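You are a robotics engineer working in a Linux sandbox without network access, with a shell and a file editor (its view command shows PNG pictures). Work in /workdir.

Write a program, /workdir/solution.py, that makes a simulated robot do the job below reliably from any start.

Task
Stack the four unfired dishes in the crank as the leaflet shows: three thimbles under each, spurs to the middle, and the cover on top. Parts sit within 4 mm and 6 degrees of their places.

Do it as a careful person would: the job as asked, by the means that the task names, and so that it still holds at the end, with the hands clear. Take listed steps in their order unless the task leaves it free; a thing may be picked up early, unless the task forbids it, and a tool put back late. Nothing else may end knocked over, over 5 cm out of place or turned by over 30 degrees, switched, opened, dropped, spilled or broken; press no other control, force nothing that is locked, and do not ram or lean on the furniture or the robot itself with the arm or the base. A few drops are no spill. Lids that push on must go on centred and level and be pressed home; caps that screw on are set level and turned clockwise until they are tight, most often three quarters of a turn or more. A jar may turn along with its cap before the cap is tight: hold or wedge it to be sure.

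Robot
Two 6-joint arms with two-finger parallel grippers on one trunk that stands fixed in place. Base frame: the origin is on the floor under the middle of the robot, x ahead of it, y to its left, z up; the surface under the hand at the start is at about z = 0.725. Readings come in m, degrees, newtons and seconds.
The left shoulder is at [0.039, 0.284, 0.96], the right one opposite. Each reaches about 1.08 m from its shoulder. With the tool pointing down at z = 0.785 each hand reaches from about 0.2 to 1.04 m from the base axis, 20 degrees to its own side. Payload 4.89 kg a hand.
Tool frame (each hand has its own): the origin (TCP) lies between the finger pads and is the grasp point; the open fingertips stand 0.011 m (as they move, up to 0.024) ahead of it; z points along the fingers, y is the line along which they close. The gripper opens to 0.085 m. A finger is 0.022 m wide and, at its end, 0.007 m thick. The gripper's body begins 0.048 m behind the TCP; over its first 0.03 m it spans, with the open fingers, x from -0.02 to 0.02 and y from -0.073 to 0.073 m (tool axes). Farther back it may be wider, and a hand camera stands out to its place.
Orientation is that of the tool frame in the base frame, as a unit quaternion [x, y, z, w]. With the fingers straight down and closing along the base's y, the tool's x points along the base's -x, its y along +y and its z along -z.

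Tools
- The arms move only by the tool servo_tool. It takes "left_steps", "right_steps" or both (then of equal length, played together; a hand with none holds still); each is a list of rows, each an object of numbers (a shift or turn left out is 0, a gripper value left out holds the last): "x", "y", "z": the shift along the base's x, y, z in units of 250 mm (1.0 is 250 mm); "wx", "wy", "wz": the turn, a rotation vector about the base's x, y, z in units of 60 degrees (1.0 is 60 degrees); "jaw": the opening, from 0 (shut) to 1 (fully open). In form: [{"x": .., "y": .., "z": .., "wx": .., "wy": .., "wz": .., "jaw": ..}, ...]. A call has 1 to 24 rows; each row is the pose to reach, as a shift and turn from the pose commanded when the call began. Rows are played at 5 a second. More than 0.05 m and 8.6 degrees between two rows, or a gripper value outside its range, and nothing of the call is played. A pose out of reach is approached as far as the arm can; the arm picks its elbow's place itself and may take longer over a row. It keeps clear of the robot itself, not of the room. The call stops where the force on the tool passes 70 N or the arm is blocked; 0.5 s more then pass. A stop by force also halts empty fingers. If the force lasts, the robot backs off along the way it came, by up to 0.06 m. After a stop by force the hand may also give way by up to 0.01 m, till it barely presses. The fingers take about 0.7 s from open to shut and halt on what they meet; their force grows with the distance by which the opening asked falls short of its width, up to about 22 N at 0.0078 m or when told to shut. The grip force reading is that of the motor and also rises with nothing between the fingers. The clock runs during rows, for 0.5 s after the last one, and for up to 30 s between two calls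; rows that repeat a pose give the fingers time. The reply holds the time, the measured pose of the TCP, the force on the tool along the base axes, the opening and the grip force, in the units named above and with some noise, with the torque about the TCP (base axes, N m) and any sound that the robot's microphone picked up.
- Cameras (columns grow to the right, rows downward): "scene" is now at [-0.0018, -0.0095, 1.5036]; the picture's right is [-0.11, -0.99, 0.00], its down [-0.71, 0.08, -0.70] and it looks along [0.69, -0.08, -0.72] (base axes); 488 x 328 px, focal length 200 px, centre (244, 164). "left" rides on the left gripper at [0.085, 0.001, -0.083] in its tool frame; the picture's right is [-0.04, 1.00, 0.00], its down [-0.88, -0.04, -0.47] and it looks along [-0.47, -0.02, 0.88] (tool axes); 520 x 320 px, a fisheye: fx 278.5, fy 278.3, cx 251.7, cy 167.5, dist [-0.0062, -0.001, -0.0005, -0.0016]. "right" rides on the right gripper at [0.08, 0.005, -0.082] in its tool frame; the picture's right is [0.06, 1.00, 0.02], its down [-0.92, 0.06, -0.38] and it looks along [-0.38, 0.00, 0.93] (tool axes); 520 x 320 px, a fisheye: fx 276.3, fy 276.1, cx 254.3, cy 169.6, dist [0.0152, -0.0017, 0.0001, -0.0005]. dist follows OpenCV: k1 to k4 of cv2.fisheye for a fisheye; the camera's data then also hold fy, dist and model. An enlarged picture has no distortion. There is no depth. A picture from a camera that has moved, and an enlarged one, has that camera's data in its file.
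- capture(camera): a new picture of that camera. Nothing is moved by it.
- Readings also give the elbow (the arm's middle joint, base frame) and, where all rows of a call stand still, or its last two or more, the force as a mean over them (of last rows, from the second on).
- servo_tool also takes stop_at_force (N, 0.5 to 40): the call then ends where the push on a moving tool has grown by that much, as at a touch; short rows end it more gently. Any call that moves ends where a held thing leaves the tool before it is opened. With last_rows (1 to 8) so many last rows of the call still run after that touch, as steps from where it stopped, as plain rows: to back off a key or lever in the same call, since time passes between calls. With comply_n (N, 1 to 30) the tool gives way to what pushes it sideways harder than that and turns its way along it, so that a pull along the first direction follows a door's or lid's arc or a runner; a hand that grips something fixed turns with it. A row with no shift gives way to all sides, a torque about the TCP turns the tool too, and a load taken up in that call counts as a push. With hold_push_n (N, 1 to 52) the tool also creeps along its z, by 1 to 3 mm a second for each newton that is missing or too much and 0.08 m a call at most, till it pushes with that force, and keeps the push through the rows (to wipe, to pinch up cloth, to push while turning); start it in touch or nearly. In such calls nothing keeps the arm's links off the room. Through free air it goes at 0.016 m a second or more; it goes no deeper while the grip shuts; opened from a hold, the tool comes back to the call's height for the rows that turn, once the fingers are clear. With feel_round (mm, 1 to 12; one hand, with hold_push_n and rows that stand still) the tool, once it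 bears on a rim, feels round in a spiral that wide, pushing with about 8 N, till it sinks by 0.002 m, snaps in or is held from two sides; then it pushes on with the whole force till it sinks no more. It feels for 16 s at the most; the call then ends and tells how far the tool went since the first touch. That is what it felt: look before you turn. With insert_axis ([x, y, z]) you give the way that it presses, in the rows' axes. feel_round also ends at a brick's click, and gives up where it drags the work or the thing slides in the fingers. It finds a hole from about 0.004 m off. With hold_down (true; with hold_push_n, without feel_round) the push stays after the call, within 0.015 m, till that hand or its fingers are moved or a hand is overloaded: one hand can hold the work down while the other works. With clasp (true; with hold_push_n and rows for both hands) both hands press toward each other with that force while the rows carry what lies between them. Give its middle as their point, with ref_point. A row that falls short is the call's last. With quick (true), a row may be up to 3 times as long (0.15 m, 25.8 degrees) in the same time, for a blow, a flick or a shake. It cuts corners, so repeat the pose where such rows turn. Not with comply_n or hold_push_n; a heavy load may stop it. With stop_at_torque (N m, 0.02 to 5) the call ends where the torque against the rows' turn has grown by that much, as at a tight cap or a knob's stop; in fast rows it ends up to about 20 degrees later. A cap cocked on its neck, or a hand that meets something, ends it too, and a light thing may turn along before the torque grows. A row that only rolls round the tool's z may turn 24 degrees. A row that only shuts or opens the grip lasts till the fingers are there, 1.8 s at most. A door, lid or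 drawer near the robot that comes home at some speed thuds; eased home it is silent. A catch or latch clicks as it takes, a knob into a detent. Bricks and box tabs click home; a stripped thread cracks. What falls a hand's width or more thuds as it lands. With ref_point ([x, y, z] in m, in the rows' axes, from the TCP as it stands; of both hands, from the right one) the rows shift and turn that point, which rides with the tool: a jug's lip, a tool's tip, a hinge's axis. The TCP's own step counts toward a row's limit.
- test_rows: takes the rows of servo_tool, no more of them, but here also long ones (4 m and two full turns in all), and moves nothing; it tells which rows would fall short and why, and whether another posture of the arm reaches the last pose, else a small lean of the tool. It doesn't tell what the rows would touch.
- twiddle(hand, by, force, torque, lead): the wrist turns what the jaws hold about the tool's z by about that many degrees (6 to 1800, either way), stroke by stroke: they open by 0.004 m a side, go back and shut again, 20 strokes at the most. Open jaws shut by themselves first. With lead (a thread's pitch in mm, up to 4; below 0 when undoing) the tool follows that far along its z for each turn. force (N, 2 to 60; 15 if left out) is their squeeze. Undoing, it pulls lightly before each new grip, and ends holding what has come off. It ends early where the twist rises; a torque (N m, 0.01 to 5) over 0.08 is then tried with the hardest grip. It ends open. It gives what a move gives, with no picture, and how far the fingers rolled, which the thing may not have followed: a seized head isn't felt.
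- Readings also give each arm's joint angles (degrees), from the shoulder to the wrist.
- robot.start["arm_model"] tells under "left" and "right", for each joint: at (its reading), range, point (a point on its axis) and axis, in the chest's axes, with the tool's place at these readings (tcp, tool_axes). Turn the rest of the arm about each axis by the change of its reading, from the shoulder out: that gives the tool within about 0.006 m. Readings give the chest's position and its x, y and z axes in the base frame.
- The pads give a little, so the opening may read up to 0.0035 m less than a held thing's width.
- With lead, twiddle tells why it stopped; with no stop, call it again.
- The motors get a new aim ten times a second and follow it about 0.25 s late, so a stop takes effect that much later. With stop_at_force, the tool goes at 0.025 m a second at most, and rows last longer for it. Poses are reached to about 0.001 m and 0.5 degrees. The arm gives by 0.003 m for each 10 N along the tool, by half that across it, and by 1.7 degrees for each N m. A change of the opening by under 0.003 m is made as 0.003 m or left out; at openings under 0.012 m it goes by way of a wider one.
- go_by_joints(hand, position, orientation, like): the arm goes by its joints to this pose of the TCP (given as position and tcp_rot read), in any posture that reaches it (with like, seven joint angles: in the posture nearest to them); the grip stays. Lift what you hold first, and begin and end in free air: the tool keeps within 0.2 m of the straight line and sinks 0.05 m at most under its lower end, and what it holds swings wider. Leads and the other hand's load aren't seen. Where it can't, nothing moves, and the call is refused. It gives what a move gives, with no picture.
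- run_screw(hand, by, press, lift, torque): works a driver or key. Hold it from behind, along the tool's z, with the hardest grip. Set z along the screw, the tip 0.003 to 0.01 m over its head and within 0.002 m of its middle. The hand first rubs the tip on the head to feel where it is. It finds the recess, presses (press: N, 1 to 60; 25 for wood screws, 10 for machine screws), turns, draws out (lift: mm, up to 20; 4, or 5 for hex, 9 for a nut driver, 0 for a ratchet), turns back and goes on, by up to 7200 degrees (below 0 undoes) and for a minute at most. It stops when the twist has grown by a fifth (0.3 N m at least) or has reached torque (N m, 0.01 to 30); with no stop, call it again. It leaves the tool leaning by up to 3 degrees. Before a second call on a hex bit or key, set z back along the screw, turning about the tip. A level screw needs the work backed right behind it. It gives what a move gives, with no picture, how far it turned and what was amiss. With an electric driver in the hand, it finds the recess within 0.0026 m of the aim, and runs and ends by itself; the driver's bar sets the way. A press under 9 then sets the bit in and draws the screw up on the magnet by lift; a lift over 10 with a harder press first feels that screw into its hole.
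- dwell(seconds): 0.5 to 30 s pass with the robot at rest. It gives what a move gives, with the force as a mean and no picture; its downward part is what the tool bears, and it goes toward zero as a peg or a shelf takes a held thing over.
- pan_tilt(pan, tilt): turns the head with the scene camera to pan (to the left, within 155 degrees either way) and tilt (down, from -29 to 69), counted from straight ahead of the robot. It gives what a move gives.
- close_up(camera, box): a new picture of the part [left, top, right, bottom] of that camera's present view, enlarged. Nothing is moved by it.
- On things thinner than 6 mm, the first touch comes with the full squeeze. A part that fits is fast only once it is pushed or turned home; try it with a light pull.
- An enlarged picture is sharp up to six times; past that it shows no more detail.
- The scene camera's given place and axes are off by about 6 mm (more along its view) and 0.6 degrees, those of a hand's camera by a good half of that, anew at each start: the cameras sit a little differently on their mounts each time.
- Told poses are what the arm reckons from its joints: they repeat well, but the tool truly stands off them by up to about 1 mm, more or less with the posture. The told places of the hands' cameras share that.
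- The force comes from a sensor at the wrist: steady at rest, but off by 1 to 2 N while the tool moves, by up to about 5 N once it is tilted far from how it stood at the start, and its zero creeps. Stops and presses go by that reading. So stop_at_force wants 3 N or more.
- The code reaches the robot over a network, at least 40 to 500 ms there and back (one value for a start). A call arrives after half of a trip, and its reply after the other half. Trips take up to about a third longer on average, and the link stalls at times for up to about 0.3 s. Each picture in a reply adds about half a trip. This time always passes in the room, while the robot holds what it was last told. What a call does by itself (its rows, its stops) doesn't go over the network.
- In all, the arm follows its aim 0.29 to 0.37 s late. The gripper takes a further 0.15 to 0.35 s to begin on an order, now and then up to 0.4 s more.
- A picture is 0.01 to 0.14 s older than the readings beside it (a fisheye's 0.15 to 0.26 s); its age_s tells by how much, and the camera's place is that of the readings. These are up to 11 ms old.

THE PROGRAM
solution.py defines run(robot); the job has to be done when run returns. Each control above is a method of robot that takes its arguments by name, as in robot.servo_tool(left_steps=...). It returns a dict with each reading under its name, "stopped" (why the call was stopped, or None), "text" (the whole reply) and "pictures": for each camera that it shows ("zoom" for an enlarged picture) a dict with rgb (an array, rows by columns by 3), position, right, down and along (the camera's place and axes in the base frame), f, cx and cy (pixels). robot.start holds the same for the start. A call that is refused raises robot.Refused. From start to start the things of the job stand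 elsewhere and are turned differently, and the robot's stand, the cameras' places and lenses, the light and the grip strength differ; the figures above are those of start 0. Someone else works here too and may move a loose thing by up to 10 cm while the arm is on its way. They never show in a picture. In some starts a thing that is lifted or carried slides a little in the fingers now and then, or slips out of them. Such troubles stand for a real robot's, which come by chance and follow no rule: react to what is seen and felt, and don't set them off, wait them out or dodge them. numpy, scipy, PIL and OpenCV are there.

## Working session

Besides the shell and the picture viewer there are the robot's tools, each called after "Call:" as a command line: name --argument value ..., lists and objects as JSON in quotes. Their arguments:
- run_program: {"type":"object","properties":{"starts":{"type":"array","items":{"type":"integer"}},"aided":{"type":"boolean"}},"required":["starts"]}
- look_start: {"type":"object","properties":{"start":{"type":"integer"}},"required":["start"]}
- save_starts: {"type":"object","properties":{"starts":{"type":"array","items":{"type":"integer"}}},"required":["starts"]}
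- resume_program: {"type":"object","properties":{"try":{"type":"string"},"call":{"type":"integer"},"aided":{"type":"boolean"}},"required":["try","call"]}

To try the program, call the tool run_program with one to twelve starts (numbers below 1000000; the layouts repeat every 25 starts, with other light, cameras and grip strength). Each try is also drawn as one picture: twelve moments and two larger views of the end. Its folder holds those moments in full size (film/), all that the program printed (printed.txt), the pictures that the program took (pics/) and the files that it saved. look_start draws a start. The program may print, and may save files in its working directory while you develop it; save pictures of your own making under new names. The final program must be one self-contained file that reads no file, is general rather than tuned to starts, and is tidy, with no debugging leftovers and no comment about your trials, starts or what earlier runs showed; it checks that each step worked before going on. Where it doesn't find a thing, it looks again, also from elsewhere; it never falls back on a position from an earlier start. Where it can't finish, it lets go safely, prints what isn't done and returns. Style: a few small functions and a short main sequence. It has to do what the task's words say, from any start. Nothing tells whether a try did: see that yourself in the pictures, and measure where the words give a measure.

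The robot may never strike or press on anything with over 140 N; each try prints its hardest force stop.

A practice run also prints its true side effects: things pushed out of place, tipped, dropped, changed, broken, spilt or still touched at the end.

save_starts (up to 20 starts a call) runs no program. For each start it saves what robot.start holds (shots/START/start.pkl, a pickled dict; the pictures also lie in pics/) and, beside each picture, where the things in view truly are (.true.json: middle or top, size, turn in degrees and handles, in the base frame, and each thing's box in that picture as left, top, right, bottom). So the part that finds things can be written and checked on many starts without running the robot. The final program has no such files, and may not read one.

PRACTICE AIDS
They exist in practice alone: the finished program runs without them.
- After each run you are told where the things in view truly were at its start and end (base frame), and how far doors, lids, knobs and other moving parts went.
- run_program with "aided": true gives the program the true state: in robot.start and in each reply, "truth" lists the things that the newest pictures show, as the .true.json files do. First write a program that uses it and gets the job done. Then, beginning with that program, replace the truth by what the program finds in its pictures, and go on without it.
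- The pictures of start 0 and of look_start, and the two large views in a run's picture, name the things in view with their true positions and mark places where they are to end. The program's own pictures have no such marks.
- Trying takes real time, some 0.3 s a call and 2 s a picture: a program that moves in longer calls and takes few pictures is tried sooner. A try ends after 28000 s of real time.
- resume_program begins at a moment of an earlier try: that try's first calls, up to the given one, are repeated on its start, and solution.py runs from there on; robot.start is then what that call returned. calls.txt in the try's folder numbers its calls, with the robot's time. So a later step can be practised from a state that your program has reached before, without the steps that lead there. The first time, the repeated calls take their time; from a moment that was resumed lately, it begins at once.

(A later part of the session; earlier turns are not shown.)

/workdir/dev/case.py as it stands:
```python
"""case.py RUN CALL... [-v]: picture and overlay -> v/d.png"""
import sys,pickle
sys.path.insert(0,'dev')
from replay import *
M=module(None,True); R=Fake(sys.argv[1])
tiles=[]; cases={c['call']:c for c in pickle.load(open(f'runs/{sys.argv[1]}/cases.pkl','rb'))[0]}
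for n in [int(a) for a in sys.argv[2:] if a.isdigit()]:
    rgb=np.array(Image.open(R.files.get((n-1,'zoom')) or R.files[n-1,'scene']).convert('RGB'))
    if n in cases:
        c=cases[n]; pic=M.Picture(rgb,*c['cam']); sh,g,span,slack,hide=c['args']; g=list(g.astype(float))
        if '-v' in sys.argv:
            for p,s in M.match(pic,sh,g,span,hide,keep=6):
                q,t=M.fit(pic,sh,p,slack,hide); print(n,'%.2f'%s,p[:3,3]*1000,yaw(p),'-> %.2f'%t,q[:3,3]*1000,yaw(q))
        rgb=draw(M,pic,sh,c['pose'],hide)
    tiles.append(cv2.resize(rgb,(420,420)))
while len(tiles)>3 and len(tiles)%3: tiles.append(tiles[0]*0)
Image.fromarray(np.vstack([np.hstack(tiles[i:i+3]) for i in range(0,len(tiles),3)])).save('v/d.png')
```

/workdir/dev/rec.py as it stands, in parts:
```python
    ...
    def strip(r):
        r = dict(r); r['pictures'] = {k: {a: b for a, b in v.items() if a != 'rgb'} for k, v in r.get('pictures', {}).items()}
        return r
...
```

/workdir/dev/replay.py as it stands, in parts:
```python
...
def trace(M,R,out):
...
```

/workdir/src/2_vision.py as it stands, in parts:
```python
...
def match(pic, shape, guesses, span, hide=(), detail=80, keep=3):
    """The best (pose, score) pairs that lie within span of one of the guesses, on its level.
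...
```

View /workdir/v/d.png

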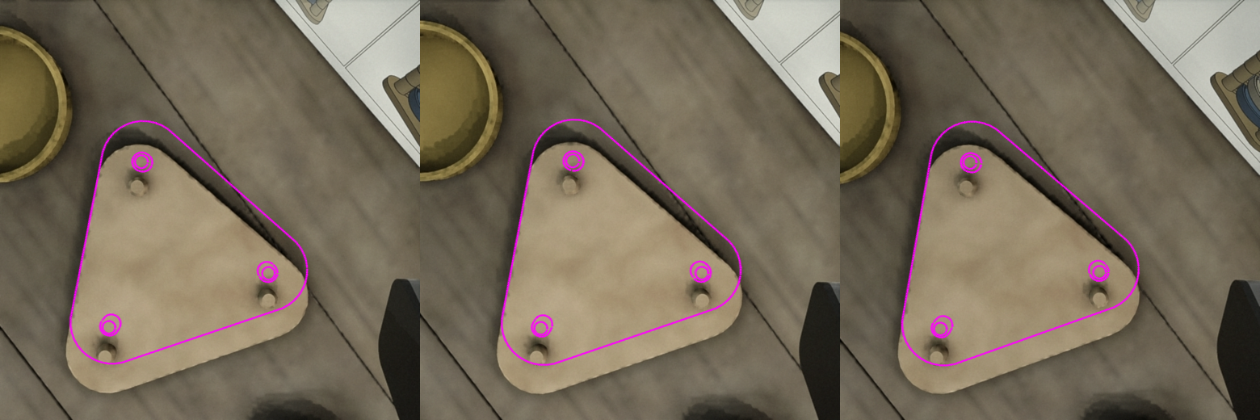

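```bash
cd /workdir && python3 - <<'E'
import glob,re,numpy as np
for f in sorted(glob.glob('runs/02*/trace.txt')):
    b=[];d=[];sz=''
    for l in open(f):
        m=re.match(r'#\d+ (find_base|look_at) (\w+) . s=([\d.]+) .* d \[([^\]]*)\]',l)
        if m and (float(m[3])>0.5 or m[1]=='find_base'): (b if m[1]=='find_base' else d).append(np.array(m[4].split(),float))
        if l.startswith('size'): sz=l.strip()
    if b: print(f[5:-10],b[0],'look max',np.abs(d).max(0) if d else None,sz)
E
sed -n 1,200p dev/rec.py
```

```text
023_start11 [-12.9  -3.2   5. ] look max [3.4 2.6 0.8] size 0.9978 height 0.7309 calib (True, [-2.5, -1.3, 7.4]) (True, [-1.3, 0.8, 2.6])
023_start5 [ 0.  -5.5 -3.8] look max [4.  7.3 3.5] size 1.0466 height 0.7191 calib (True, [0.2, 1.6, 4.0]) (True, [2.6, 0.5, -6.2])
023_start6 [  9.2 -14.2  -1.1] look max [ 4.2 31.   6.5] size 1.0261 height 0.7143 calib (True, [-4.5, 2.7, 5.0]) (True, [1.1, -0.1, 1.5])
023_start9 [0.3 8.8 4.3] look max [ 5.7 20.3 11. ] size 1.0182 height 0.7229 calib (True, [-2.7, -0.4, 0.4]) (True, [4.0, -1.2, 0.3])
025_start29 [-1.3 13.7  2.9] look max [12.9 10.3  2.8] size 1.0391 height 0.7211 calib (True, [-0.9, -1.5, -0.8]) (True, [5.3, 0.2, -1.4])
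025_start32 [-5.7 11.6  1.9] look max [3.6 4.4 1.8] size 1.0093 height 0.7307 calib (True, [2.0, 2.0, -2.9]) (True, [-0.8, 2.1, 0.1])
025_start34 [-4.  -6.8 -2.1] look max [17.   9.  18.5] size 1.0183 height 0.7238 calib (True, [3.1, 3.2, -2.6]) (True, [-3.9, 0.4, 1.9])
025_start6 [  9.3 -13.9  -1.5] look max [5.1 7.6 1.9] size 1.0237 height 0.7148 calib (True, [-4.5, 2.7, 5.0]) (True, [1.0, -0.2, 1.7])
026_start25 [-2.3  6.2  1.3] look max [2.7 1.5 0.6] size 0.9867 height 0.7240 calib (True, [1.0, -3.3, -0.0]) (True, [-2.4, -2.5, 0.7])
026_start26 [-11.9  -7.5 -11.7] look max [10.   6.2  6.5] size 1.0077 height 0.7180 calib (True, [2.1, 1.5, -2.1]) (True, [0.2, 1.9, -4.7])
026_start27 [  6.1 -12.6   0.4] look max [3.9 2.  0.7] size 1.0177 height 0.7188 calib (True, [-0.1, -2.5, 4.0]) (True, [1.6, -0.7, -7.2])
026_start28 [18.8 16.  -0.6] look max [1.8 2.9 1.4] size 1.0325 height 0.7193 calib (True, [1.9, -3.9, 0.6]) (True, [3.5, 1.7, -0.8])
026_start33 [ 7.1 15.  -4.1] look max [1.9 3.4 1.1] size 0.9718 height 0.7160 calib (True, [-1.5, -1.5, 4.4]) (True, [-4.5, 1.7, 0.8])
026_start34 [-4.  -6.8 -2.2] look max [10.5  6.4  6.6] size 1.0170 height 0.7241 calib (True, [3.1, 3.2, -2.6]) (True, [-3.8, 0.5, 0.6])
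026_start35 [  6.1 -19.5  -1.8] look max [4.2 2.  1. ] size 0.9977 height 0.7238 calib (True, [-1.2, 0.1, -5.7]) (True, [-3.8, -0.7, 6.7])
026_start37 [-2.3 -7.1 -4. ] look max [9.2 5.8 5. ] size 0.9752 height 0.7228 calib (True, [0.7, 4.8, -2.2]) (True, [0.5, -1.3, -1.8])
027_start30 [  9.5 -12.7   2.7] look max [4.5 3.3 2. ] size 1.0484 height 0.7178 calib (True, [-1.7, -1.5, 2.6]) (True, [-2.2, 2.1, -8.4])
027_start31 [ 5.5  0.4 -1.2] look max [2.7 6.7 1.4] size 1.0241 height 0.7146 calib (True, [0.5, -0.2, -1.4]) (True, [-3.8, 5.8, 0.2])
027_start36 [-38.6  -7.2 -19.6] look max None 
027_start51 [ 14.8 -13.2   3.2] look max [2.6 3.3 1.8] size 1.0081 height 0.7179 calib (True, [-2.5, 4.0, 2.5]) (True, [0.1, 0.5, 0.5])
027_start53 [ 4.4 -0.2 -1.1] look max [8.3 3.3 0.9] size 1.0340 height 0.7187 calib (True, [0.1, -2.3, 1.1]) (True, [-0.2, 0.4, 3.1])
027_start54 [0.7 8.  2.8] look max [4.8 4.  1.5] size 1.0371 height 0.7218 calib (True, [-0.9, -8.3, 0.1]) (True, [-1.2, 0.3, 3.7])
027_start57 [-6.2 -7.8  8.2] look max [1.1 2.3 1.2] size 1.0084 height 0.7305 calib (True, [-1.9, -3.2, 1.6]) (True, [-3.2, -2.9, -1.5])
027_start58 [ 2.2 -2.9 -3.9] look max [6.6 4.1 1.4] size 0.9729 height 0.7156 calib (True, [-3.3, -2.5, 0.8]) (True, [1.1, 1.3, 0.3])
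027_start59 [-19.3  -5.2  -9.4] look max [8.6 8.2 6.4] size 1.0181 height 0.7240 calib (True, [-3.7, -2.2, 8.6]) (True, [2.6, 1.3, -2.5])
027_start62 [-0.4  0.6  4. ] look max [5.3 2.7 1.6] size 0.9727 height 0.7244 calib (True, [-2.6, -0.4, 9.8]) (True, [1.1, -0.4, -1.6])


_run = run
def run(robot):
    import pickle, sys, builtins
    np.set_printoptions(precision=1, suppress=True, linewidth=220)
    log, lines, cases, G = [], [], [], globals()
    rng = np.random.default_rng(); st = dict(at=None, n=0)
    def say(*a): lines.append(' '.join(map(str, a)))
    def yaw(p): return round(float(np.degrees(np.arctan2(p[1, 0], p[0, 0]))), 1)
    def servo(**kw):
        key = 'left_steps' if 'left_steps' in kw else 'right_steps'; rows = kw[key]
        if rows[0].get('jaw') == 0:
            st['at'] = None
            if st['n'] < G.get('INJECT_MAX', 0) and rng.random() < G['INJECT'](st['kind'], st['stacked']): st['at'] = int(rng.integers(*G['INJECT_ROWS']))
        elif rows[0].get('jaw') or 'stop_at_force' in kw: st['at'] = None
        elif st['at'] is not None:
            k = st['at']; st['at'] -= len(rows)
            if st['at'] < 0:
                st['at'] = None; st['n'] += 1
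                rows = [dict(r) for r in rows[:k + 4]]; rows[k]['jaw'] = 0.5
                robot.servo_tool(**{key: rows}); r = dict(robot.servo_tool(**{key: [{'jaw': 0}] * 4}))
                r['stopped'] = 'test drop'; r['text'] += '\nTEST DROP'
                return r
        return robot.servo_tool(**kw)
    def strip(r):
        r = dict(r); r['pictures'] = {k: {a: b for a, b in v.items() if a != 'rgb'} for k, v in r.get('pictures', {}).items()}
        return r
    class Rec:
        start, Refused = robot.start, robot.Refused
        def __getattr__(self, name):
            def call(**kw):
                try: r = (servo if name == 'servo_tool' else getattr(robot, name))(**kw)
                except robot.Refused as e:
                    log.append((name, kw, str(e))); say('!! REFUSED', e); raise
                log.append((name, kw, strip(r)))
                if name == 'servo_tool':
                    h = 'left' if 'left_steps' in kw else 'right'
                    extra = [l for l in r['text'].split('\n') if not l.startswith(('time_s', 'left_', 'right_', 'chest', 'head', 'left joints', 'right joints'))]
                    say(f'  #{len(log)} t={r["time_s"]} {h[0]}', np.array(r[h + '_position']) * 1000, 'F', r[h + '_force'], 'w', r[h + '_gripper_width'], ' '.join(extra).replace('the force on the tool changed by as much as was asked', 'TOUCH').replace("; the commanded pose now lies on the row's line, as far along as the tool got", '')[:200])
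                return r
            return call
    loc = locate
    def locate_(pic, shape, guesses, span, slack, hide=()):
        p, s = loc(pic, shape, guesses, span, slack, hide); f = sys._getframe(1)
        if f.f_code.co_name == 'sight':
            g, part, arm = f.f_back, f.f_locals['part'], f.f_locals['arm']
            while g.f_code.co_name.startswith('<'): g = g.f_back
            cases.append(dict(call=len(log), who=g.f_code.co_name, kind=part.kind.name, size=part.size, cam=(pic.position, pic.axes, pic.f, (pic.matrix @ pic.axes[2])[:2]), args=(shape, np.array(guesses, np.float32), span, slack, [np.float32(h) for h in hide]), pose=p, score=s, prior=part.pose, tool=arm.pose))
            d, t = difference(p, part.pose)
            say(f'#{len(log)} {g.f_code.co_name} {part.kind.name} {arm.side[0]} s={s:.2f}', p[:3, 3] * 1000, yaw(p), 'd', d * 1000, t)
        return p, s
    G['locate'] = locate_
    def wrap(name, after):
        fn = G[name]
        def w(*a, **k):
            r = fn(*a, **k); after(r, *a, **k); return r
        G[name] = w
    def state(b):
        P = lambda p: (p.kind.name, p.pose, p.size, p.score, p.colour)
        return dict(h=b.height, size=b.size, se=b.scene_error, base=P(b.base), leaflet=b.leaflet, area=b.area, loose=[P(p) for p in b.loose], stacked=[P(p) for p in b.stacked], eyes=[a.eye_error for a in b.arms])
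    states = {}
    def sv(r, b, *a, **k):
        say(f'#{len(log)} survey', r, ' '.join(f'{p.kind.name[0]}{p.score:.2f}' for p in [b.base, *b.loose])); states[len(log)] = state(b)
    wrap('survey', sv)
    wrap('find_base', lambda r, b: say('size %.4f height %.4f' % (b.size, b.height), 'calib', *[(a.calibrated, (a.eye_error * 1000).round(1).tolist()) for a in b.arms]))
    wrap('look_over', lambda r, b: say('order', (r * 100).round().tolist()))
    pk = pick
    def pick_(b, c, *a, **k):
        t = c.part.pose @ c.grip; st['kind'], st['stacked'] = c.part.kind.name, len(b.stacked); states[len(log)] = state(b)
        say(f'== #{len(log)} n={len(b.stacked)} {c.part.kind.name} {c.arm.side} cost {c.cost:.1f} final {c.final} rel {yaw(c.grip)} lean {lean_of(t):.0f} head {yaw(t)}->{yaw(c.goal @ c.grip)} goal', c.goal[:3, 3] * 1000, yaw(c.goal))
        return pk(b, c, *a, **k)
    G['pick'] = pick_
    wrap('lower', lambda r, a, *x, **k: say(f'  lower {r * 1000:.1f} F', a.reply[a.side + '_force'], 'w', a.opening))
    init = Mishap.__init__
    Mishap.__init__ = lambda s, *a: (say(f'!! #{len(log)} MISHAP', *a), init(s, *a))[1]
    try: _run(Rec())
    except Exception as e:
        import traceback
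        print('EXC', repr(e), [f'{f.name}:{f.lineno}' for f in traceback.extract_tb(e.__traceback__)][1:])
    finally:
        pickle.dump((robot.start, log), open('log.pkl', 'wb')); pickle.dump((cases, states), open('cases.pkl', 'wb'))
        open('trace.txt', 'w').write('\n'.join(lines) + '\n')
```

```bash
cd /workdir && awk '/== #407/,/== #439/' runs/027_start58/trace.txt | cut -c1-190 | head -14; echo ...;  awk '/== #439/,/== #533/' runs/027_start58/trace.txt | cut -c1-210; cat dev/tr.py
```

```text
== #407 n=11 dish left cost 16.4 final True rel -15.0 lean 25 head -14.4->-41.5 goal [831.6 106.2 793.9] -26.5
  #408 t=1066.1 l [813.8 379.5 789.7] F [0.6, 0.5, -1.3] w 0.0168 
#409 pick dish l s=0.98 [830.8 420.2 715.8] 0.7 d [-0.1  0.2 -0.2] [-0.  -0.   0.1]
  #410 t=1069.2 l [813.9 379.3 750. ] F [0.7, 0.4, -1.5] w 0.0168 
  #411 t=1071.3 l [813.8 379.3 750. ] F [0.7, 0.5, -1.4] w 0.0 
!! #411 MISHAP the fingers did not close on the dish
  #412 t=1076.9 l [519.4 562.1 980.5] F [0.4, 0.1, -0.5] w 0.0 
  #413 t=1080.0 l [329.7 680.3 979.9] F [-0.3, 0.0, -0.4] w 0.0 
  #414 t=1085.6 l [ 646.6  306.3 1036.7] F [0.6, 0.6, -1.1] w 0.0853 
  #415 t=1088.5 l [ 773.4  157.7 1037.1] F [0.2, 1.1, -1.5] w 0.0853 
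  #417 t=1123.8 l [ 441.   549.2 1037.6] F [0.5, -0.2, -0.3] w 0.0853 
  #418 t=1126.8 l [329.9 680.4 979.9] F [0.1, 0.2, 0.0] w 0.0853 
#434 survey None b0.77 d0.92 c0.83 d0.82 t0.77 t0.69 t1.00
  #435 t=1165.5 l [435.3 629.3 979.9] F [-0.2, 0.1, -0.8] w 0.0853 
...
== #439 n=11 dish left cost 16.4 final True rel 30.0 lean 25 head 30.3->3.5 goal [831.6 106.2 793.9] -26.5
  #440 t=1184.5 l [868.1 499.6 789.1] F [1.0, 0.6, -1.0] w 0.0164 
#441 pick dish l s=0.96 [896.2 464.8 715.5] 0.0 d [ 0.1 -0.3  0.1] [-0.3 -0.2 -0.3]
  #442 t=1187.6 l [869.1 499.5 749.3] F [0.8, 0.6, -1.3] w 0.0164 
  #443 t=1189.7 l [869.1 499.6 749.3] F [0.7, 0.6, -1.3] w 0.0069 
  #444 t=1191.9 l [868.6 499.6 799.5] F [0.9, 0.7, -2.2] w 0.0069 
  #445 t=1196.6 l [777.5 146.7 876.2] F [1.0, 0.9, -2.6] w 0.0069 
#446 check_hold dish l s=0.80 [788.6 104.2 842.1] -26.9 d [ 2.6  0.6 -0.1] [-0.1 -0.7 -0.1]
#447 take_aim thimble l s=0.81 [872.3 150.7 787.2] -131.5 d [ 1.3 -0.4 -0. ] [-0.  0. -0.]
#448 take_aim thimble l s=0.00 [777.2 125.1 787.8] -11.5 d [4.4 6.  0. ] [0. 0. 0.]
#449 take_aim thimble l s=0.70 [850.9  48.4 787.4] 108.0 d [ 1.1 -0.5  0.1] [-0.  -0.  -0.4]
  #450 t=1199.9 l [821.8 148.7 876.4] F [0.1, 0.7, -2.3] w 0.0069 
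  #451 t=1201.7 l [820.9 147.5 870. ] F [0.7, 0.6, -1.9] w 0.0069 
  #452 t=1203.4 l [821.5 148.7 863.8] F [0.5, 0.6, -2.1] w 0.0069 
#453 check_hold dish l s=0.78 [832.3 106.4 828.6] -26.1 d [-0.4  0.  -0.9] [-0.  -0.8  0.2]
  #454 t=1209.7 l [821.5 148.4 831.5] F [0.9, 0.5, -2.2] w 0.0069 
  #455 t=1211.2 l [821.6 148.3 829. ] F [0.8, 0.9, -1.3] w 0.0069 
  lower -0.3 F [0.8, 0.9, -1.3] w 0.0069
  #456 t=1213.4 l [821.6 148.3 829. ] F [0.8, 0.7, -1.0] w 0.0172 
  #457 t=1215.5 l [821.6 148.3 878.5] F [0.4, 0.6, -2.0] w 0.0172 
  #458 t=1217.9 l [774.   95.6 912.2] F [0.8, 0.6, -1.7] w 0.0853 
#459 inspect dish l s=0.95 [832.4 106.  794.3] -26.1 d [-0.  -0.   0.5] [-0.1  0.6 -0. ]
#460 inspect thimble l s=0.85 [871.8 150.6 787.4] -133.1 d [ 0.7 -0.5  0.3] [-0.   0.  -1.6]
#461 inspect thimble l s=0.71 [773.6 118.7 787.4] -11.0 d [ 0.8 -0.4 -0.3] [0.  0.  0.5]
#462 inspect thimble l s=0.78 [850.4  48.5 787.6] 107.4 d [ 0.7 -0.4  0.3] [-0. -0. -1.]
  #463 t=1224.4 l [701.8 172.4 912.1] F [-0.3, -0.6, 1.1] w 0.0853 
  #464 t=1229.1 l [674.9 202.8 794.2] F [-0.8, -0.3, 0.4] w 0.0853 
#465 look_at thimble l s=0.85 [627.3 173.5 715.6] 177.9 d [-2.   0.3 -0. ] [0.  0.1 0.4]
== #465 n=12 thimble left cost 18.9 final True rel 33.8 lean 25 head -148.3->-97.8 goal [871.  150.7 816.6] -131.5
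  #466 t=1237.1 l [632.7 177.3 788.7] F [-0.9, -0.1, 0.5] w 0.0344 
#467 pick thimble l s=0.87 [627.2 173.4 715.4] 177.9 d [-0.1 -0.1 -0.1] [-0.1  0.   0.1]
  #468 t=1240.1 l [632.7 176.2 749. ] F [-0.8, 0.0, 1.2] w 0.0344 
  #469 t=1242.3 l [632.7 176.2 749.1] F [-0.7, 0.0, 1.1] w 0.0228 
  #470 t=1244.4 l [632.2 176.8 799.7] F [-1.0, 0.0, 0.0] w 0.0228 
  #471 t=1248.2 l [878.5 201.2 875.8] F [-1.2, 0.1, -0.4] w 0.0228 
#472 check_hold thimble l s=0.82 [877.1 195.4 841.4] -131.3 d [-0.3  0.2 -0.7] [-0.1  0.2  0.2]
#473 take_aim thimble l s=0.80 [871.4 151.  787.5] -133.1 d [-0.3  0.4  0.1] [ 0. -0.  0.]
  #474 t=1251.1 l [872.6 156.4 876.3] F [-0.8, 0.6, -0.6] w 0.0228 
  #475 t=1252.8 l [873.1 157.5 870.3] F [-0.8, 0.6, -0.3] w 0.0228 
  #476 t=1254.5 l [873.7 156.4 863.7] F [-0.5, 0.4, -0.5] w 0.0228 
#477 check_hold thimble l s=0.78 [871.8 150.7 829.7] -131.6 d [-0.2  0.1  0.4] [ 0.1  0.  -0. ]
  #478 t=1258.6 l [872.6 157.  850.6] F [-0.9, 0.0, 2.5] w 0.0228 
  lower 0.0 F [-0.9, 0.0, 2.5] w 0.0228
  #479 t=1260.7 l [872.8 156.7 849.8] F [-0.9, 0.4, -0.3] w 0.0351 
  #480 t=1262.8 l [872.9 156.9 899.7] F [-0.3, 0.2, -0.6] w 0.0351 
  #481 t=1265.0 l [841.7 163.8 934.2] F [-0.7, 0.1, 0.1] w 0.0848 
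#482 inspect thimble l s=0.85 [870.9 150.9 816.6] -132.1 d [-0.   0.   0.7] [ 0.1 -0.  -0.5]
  #483 t=1271.6 l [662.   92.4 933.8] F [0.1, -0.6, 0.5] w 0.0848 
  #484 t=1277.1 l [ 720.5 -140.9  822.6] F [1.3, 0.4, -1.0] w 0.0848 
  #485 t=1278.5 l [ 720.7 -141.   794.1] F [1.1, 0.4, -1.2] w 0.0848 
#486 look_at thimble l s=0.88 [ 769.9 -116.1  715.7] -49.2 d [ 3.1 -2.6  0.1] [-0.  -0.1  1.9]
== #486 n=13 thimble left cost 21.3 final True rel 78.8 lean 25 head 29.6->67.2 goal [773.3 118.1 816.6] -11.5
  #487 t=1286.6 l [ 764.1 -119.1  792.7] F [0.6, 0.4, -1.2] w 0.0344 
#488 pick thimble l s=0.84 [ 769.9 -116.   715.3] -49.2 d [-0.   0.1 -0.4] [ 0.1  0.  -0.1]
  #489 t=1289.8 l [ 764.3 -119.4  751.9] F [0.7, 0.5, -0.9] w 0.0344 
  #490 t=1292.0 l [ 764.3 -119.4  752. ] F [0.9, 0.3, -0.7] w 0.0228 
  #491 t=1293.5 l [ 764.  -119.3  797.9] F [0.8, 0.3, -1.6] w 0.0 stopped in row 5 (left hand): the held thing left the tool; the commanded pose is now the measured one
!! #491 MISHAP the left hand did not get there: stopped in row 5 (left hand): the held thing left the tool; the commanded pose is now the measured one
  #492 t=1299.0 l [588.3 204.6 979.9] F [0.7, -0.2, -0.5] w 0.0 
  #493 t=1304.6 l [329.6 680.2 980. ] F [-0.1, -0.3, -0.1] w 0.0 
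  #494 t=1305.9 l [330.5 680.  979.9] F [-0.5, -0.3, 0.1] w 0.0 
  #495 t=1311.5 l [ 413.9  580.6 1059.2] F [-0.2, 0.1, 0.0] w 0.0853 
  #496 t=1317.0 l [ 512.2  465.7 1059.7] F [-0.5, -0.1, 0.4] w 0.0853 
  #497 t=1322.6 l [ 684.6  261.9 1059.1] F [-1.0, 0.4, -0.7] w 0.0853 
  #498 t=1325.9 l [ 773.5  157.7 1059.2] F [0.2, 0.6, -1.7] w 0.0853 
  #500 t=1351.0 l [857.7 155.4 805.4] F [0.9, -2.8, 22.8] w 0.0864 
!! #500 MISHAP the left hand did not get there: it fell short
  #501 t=1353.0 l [856.4 156.5 822.9] F [-0.2, 0.5, -1.4] w 0.0853 
!! #501 MISHAP the left hand did not get there: it fell short
  #502 t=1354.9 l [856.2 156.7 852.5] F [0.1, 0.8, -1.8] w 0.0853 
  #503 t=1360.6 l [558.5 453.  979.8] F [0.5, 0.1, -0.8] w 0.0853 
  #504 t=1364.5 l [329.9 680.4 980.1] F [0.0, -0.3, -0.4] w 0.0853 
  #505 t=1370.1 l [ 631.   325.1 1059.1] F [0.4, 0.4, -1.1] w 0.0853 
  #506 t=1373.2 l [ 773.   158.1 1059.6] F [-0.3, 0.7, -1.2] w 0.0853 
  #508 t=1397.4 l [747.9 141.9 794.2] F [-0.1, 0.5, -1.5] w 0.0853 
#509 look_at thimble l s=0.00 [800.5 101.3 733.6] -84.8 d [10.9 -7.  18. ] [  -0.   -0. -153.]
  #510 t=1408.3 l [523.5 430.5 979.8] F [0.5, 0.5, -0.7] w 0.0853 
  #511 t=1412.2 l [329.9 679.9 980.1] F [0.1, 0.0, -0.5] w 0.0853 
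#527 survey None b0.77 d0.91 c0.84 t0.82 t0.78
  #528 t=1450.8 l [399.3 520.5 980. ] F [0.1, 0.3, -0.4] w 0.0853 
  #529 t=1456.3 l [471.5 354.1 980.2] F [-0.1, 0.3, 0.0] w 0.0853 
  #530 t=1461.9 l [573.1 118.9 980.4] F [0.1, 0.0, 0.3] w 0.0853 
  #531 t=1467.4 l [ 692.2 -154.3  872.2] F [1.1, 0.4, -1.0] w 0.0853 
  #532 t=1469.1 l [ 691.3 -154.   790.8] F [0.9, 0.4, -1.7] w 0.0853 
#533 look_at thimble l s=0.84 [ 761.9 -142.5  728.2] -28.9 d [ 3.4 -2.6  0.7] [-2.3 -2.7  0.8]
== #533 n=13 thimble left cost 22.6 final False rel 0.0 lean -35 head -170.1->-150.0 goal [680.  200.  715.6] -150.0
"""tr.py RUN CALL... : loose/tilted things by the truth, and the believed state"""
import sys,pickle,os,numpy as np
s,l=pickle.load(open(f'/workdir/runs/{sys.argv[1]}/log.pkl','rb'))
f=f'/workdir/runs/{sys.argv[1]}/cases.pkl'
states=pickle.load(open(f,'rb'))[1] if os.path.exists(f) else {}
for c in map(int,sys.argv[2:]):
    k=max(i for i in range(c) if l[i][0]=='capture'); T=l[k][2]['truth']; b=np.array(s['truth'][0]['centre'][:2])
    print(c,'true',*[f"{t['name'].split()[1][0]}({t['centre'][0]*1000:.0f} {t['centre'][1]*1000:.0f} {t['centre'][2]*1000:.0f})/{t['tilt']}" for t in T[1:] if np.linalg.norm(t['centre'][:2]-b)>0.075 or t['tilt']>3],'base',b)
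    if c in states: print('  mine',*['%s(%.0f %.0f %.0f)/%.0f %.2f'%(k[0],*(p@[0,0,0.02 if k[0]=='t' else 0.01,1])[:3]*1000,np.degrees(np.arccos(min(1,p[2,2]))),sc) for k,p,_,sc,_ in states[c]['loose']])
```

```bash
cd /workdir && awk '/== #600/,/#612/' runs/027_start58/trace.txt | cut -c1-190; grep -B9 -A3 'MISHAP' runs/027_start31/trace.txt | cut -c1-190; grep -B3 'MISHAP' runs/027_start59/trace.txt | cut -c1-190; python3 dev/case.py 027_start58 603 607 658; cp v/d.png v/e.png; n=$(grep MISHAP runs/027_start31/trace.txt | head -1 | sed 's/.*#\([0-9]*\).*/\1/'); python3 dev/case.py 027_start31 $n; python3 -c "
from PIL import Image; import numpy as np
Image.fromarray(np.hstack([np.array(Image.open(f'v/{k}.png')) for k in 'ed'])).save('v/d.png')"
```

```text
== #600 n=13 thimble left cost 22.1 final False rel 180.0 lean 60 head -102.5->-120.0 goal [720.    0.  715.6] 60.0
  #601 t=1707.7 l [715.9 247.9 787. ] F [-1.1, 0.6, -1.0] w 0.0295 
#602 pick thimble l s=0.74 [707.9 214.2 727.9] -81.6 d [-0.6 -0.5 -0.1] [-1.5 -0.7 -0. ]
  #603 t=1710.9 l [714.8 246.9 746.2] F [-1.3, 1.2, -0.7] w 0.0295 
  #604 t=1713.0 l [714.8 246.9 746.3] F [-1.1, 1.0, -0.7] w 0.0228 
  #605 t=1715.2 l [714.7 247.8 796.3] F [-1.5, 0.9, -1.5] w 0.0228 
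  #606 t=1720.6 l [710.6 -17.3 767.4] F [1.3, -0.2, -1.2] w 0.0228 
#607 check_hold thimble l s=0.34 [730.2  21.9 729.8] 60.2 d [ 9.5 21.8 -5.2] [ 0.8  0.5 -0. ]
!! #607 MISHAP the thimble has slipped
  #608 t=1726.9 l [714.4 247.1 796.5] F [-1.4, 0.9, -1.0] w 0.0228 
  #609 t=1732.4 l [714.4 246.8 763.5] F [-1.2, 1.0, -1.1] w 0.0228 
  #610 t=1735.9 l [714.9 246.8 746.3] F [-1.1, 1.0, 1.3] w 0.0228 
  lower 0.0 F [-1.1, 1.0, 1.3] w 0.0228
  #611 t=1738.1 l [714.9 246.8 746.3] F [-1.5, 1.2, -0.5] w 0.0295 
  #612 t=1740.2 l [715.1 246.7 796.4] F [-1.6, 0.6, -0.8] w 0.0295 
  #305 t=719.1 r [ 573.9 -550.8  799.1] F [-0.6, 0.2, -0.6] w 0.0241 
  #306 t=724.8 r [ 798.2 -230.6  847.6] F [-0.7, -0.7, 0.3] w 0.0241 
  #307 t=726.5 r [ 810.2 -212.8  851.1] F [-0.1, -0.3, 0.4] w 0.0241 
#308 check_hold thimble r s=0.66 [ 805.  -212.   811.8] 22.8 d [ 0.9  0.6 -4.6] [-0.4  1.9 -1.5]
#309 take_aim thimble r s=0.79 [ 759.7 -203.2  759. ] 20.9 d [-0.1  1.1 -0.2] [-0.  0. -0.]
  #310 t=730.0 r [ 763.8 -204.7  855.6] F [-0.2, 0.0, 0.3] w 0.0241 
  #311 t=731.8 r [ 763.7 -204.8  848.8] F [0.4, -0.1, -0.2] w 0.0241 
  #312 t=733.6 r [ 764.1 -203.7  842.3] F [0.1, 0.1, 0.8] w 0.0241 
#313 check_hold thimble r s=0.46 [ 763.4 -203.4  802.5] 24.8 d [ 3.2 -0.8 -0.3] [-1.3 -5.9 -0.1]
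!! #313 MISHAP the thimble has slipped
  #314 t=740.3 r [ 579.9 -539.4  863.9] F [-0.8, 1.0, -0.2] w 0.0241 
  #315 t=742.3 r [ 575.2 -548.1  803.7] F [0.1, 0.8, -0.2] w 0.0241 
  #316 t=748.0 r [ 574.7 -548.7  770.9] F [-1.1, 0.9, -0.1] w 0.0241 
  #39 t=119.4 l [740.3 423.8 980.5] F [-1.0, 0.4, 0.7] w 0.0851 
  #40 t=123.6 l [828.8 370.1 818.6] F [-1.7, 0.5, -0.1] w 0.0851 
#41 look_at thimble l s=0.09 [896.1 397.7 735.2] 36.7 d [24.6 -6.2 11.1] [  0.1   1.1 165.7]
!! #41 MISHAP the thimble is not where it wasTraceback (most recent call last):
  File "/workdir/dev/case.py", line 8, in <module>
    rgb=np.array(Image.open(R.files.get((n-1,'zoom')) or R.files[n-1,'scene']).convert('RGB'))
                                                         ~~~~~~~^^^^^^^^^^^^^
KeyError: (602, 'scene')
```

View /workdir/v/d.png

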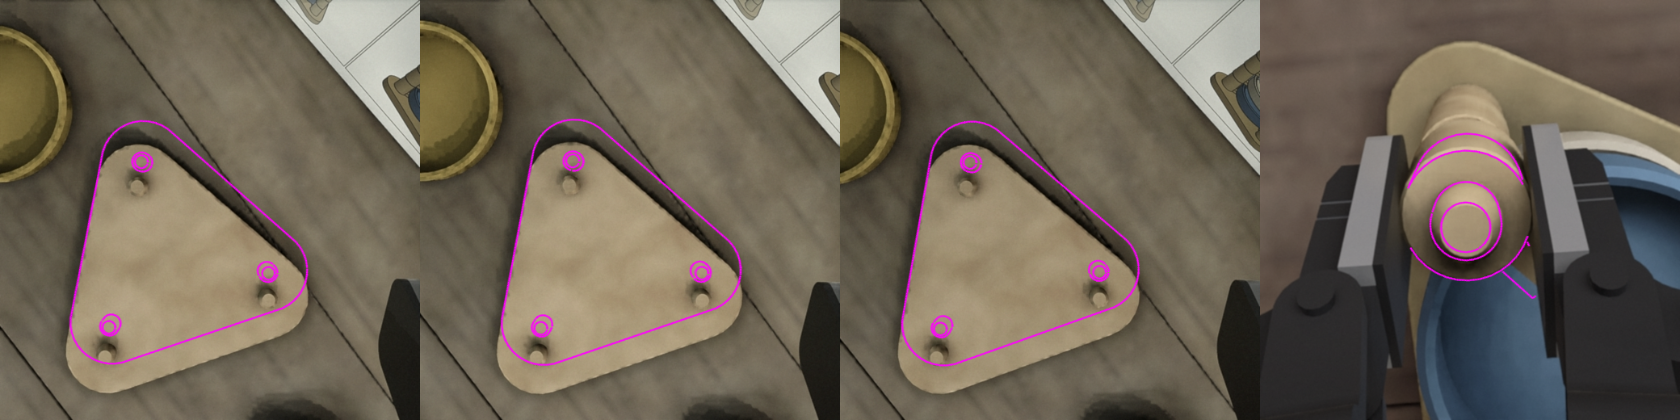

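```bash
cd /workdir && python3 dev/case.py 027_start58 602 607 658 -v; grep -h -A8 'final False' runs/02[5-7]*/trace.txt | grep -E '==|check_hold' | cut -c1-130 | awk '/==/{a=$10" "$11" "$12" "$13} /check_hold/{print a, $5, $(NF-6),$(NF-5),$(NF-4),$(NF-3),$(NF-2),$(NF-1),$NF}'
```

```text
602 5.84 [708.  214.3 728. ] -101.0 -> 0.74 [707.9 214.2 727.9] -66.5
607 2.97 [731.6  23.9 729. ] 60.2 -> 0.34 [730.1  21.7 729.8] 60.2
607 2.92 [730.8  22.8 727.2] 60.1 -> 0.27 [730.5  22.  727.4] 60.2
607 2.84 [731.1  23.7 726.7] 60.1 -> 0.26 [731.6  25.1 726.6] 60.0
607 2.70 [725.9  12.1 732. ] 60.2 -> 0.42 [725.5  10.4 732. ] 60.3
607 2.65 [725.2  11.3 729.7] 60.1 -> 0.27 [724.2   9.7 730.4] 60.2
607 2.52 [725.   10.7 730.2] 60.1 -> 0.42 [723.3   6.9 731.2] 60.2
658 1.70 [772.7 118.9 787.4] -11.0 -> 0.23 [772.7 118.9 787.3] -11.0
658 0.47 [777.  118.4 787.4] -11.0 -> 0.13 [777.1 118.3 787.4] -11.0
658 0.46 [771.2 124.  787.4] -11.0 -> 0.12 [771.3 123.9 787.5] -11.0
658 0.37 [778.5 115.6 787.4] -11.0 -> 0.11 [778.7 115.6 787.4] -11.0
658 0.28 [776.7 123.1 787.4] -11.0 -> 0.10 [776.8 122.9 787.5] -11.0
rel 0.0 lean -35 s=0.76 [-0. 0.3 0.2] [-0. -0.1 0. ]
rel 0.0 lean -36 s=0.74 [-0.2 0.8 -0.4] [-0.5 1.5 -0. ]
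rel -33.8 lean 25 s=0.73 [-0.4 0.5 0.1] [0.3 0.4 0. ]
rel 0.0 lean -35 s=0.77 -1.1 1.5] [ 1.9 -0.5 -0. ]
rel 0.0 lean -35 s=0.83 [0.5 0.6 0.7] [-0.5 2.1 0. ]
rel -33.8 lean 25 s=0.77 d [-1. 0.9 -0.2] [-0. -0.1 0.1]
rel -56.3 lean 24 s=0.80 [ 0.2 0.8 -0.4] [-0.1 -0. 0.4]
rel 11.3 lean 25 s=0.78 [-0. -0.1 -0.2] [ 0. -0.2 -0.3]
rel 11.3 lean 25 s=0.78 [ 0.2 -0.1 -0.5] [-0. -0.2 -0.1]
rel -0.0 lean -29 s=0.80 [ 0.2 -0.3 -0.5] [-0.5 0.1 -0.4]
rel 33.8 lean 25 s=0.84 [ 0.9 -0. 0.1] [-0.1 -0. 0.2]
rel -33.8 lean 25 s=0.72 [ 0.6 0.2 -0.5] [-0. -0.3 0.2]
rel 0.0 lean -21 s=0.80 0.1 0.2] [ 0.2 0.5 -0. ]
rel 180.0 lean 60 s=0.74 0.3 -1. ] [ 2. 2.1 -0.3]
rel 180.0 lean 60 s=0.34 21.8 -5.2] [ 0.8 0.5 -0. ]
rel 0.0 lean -33 s=0.79 0.6 -0.8 -0.2] [0.1 0.8 0. ]
rel -11.3 lean 25 s=0.81 d [0.3 0.1 0.3] [-0.4 0.4 -0.7]
rel 0.0 lean -36 s=0.81 [0.2 0.4 0.3] [ 0.7 -0.1 -0.3]
```

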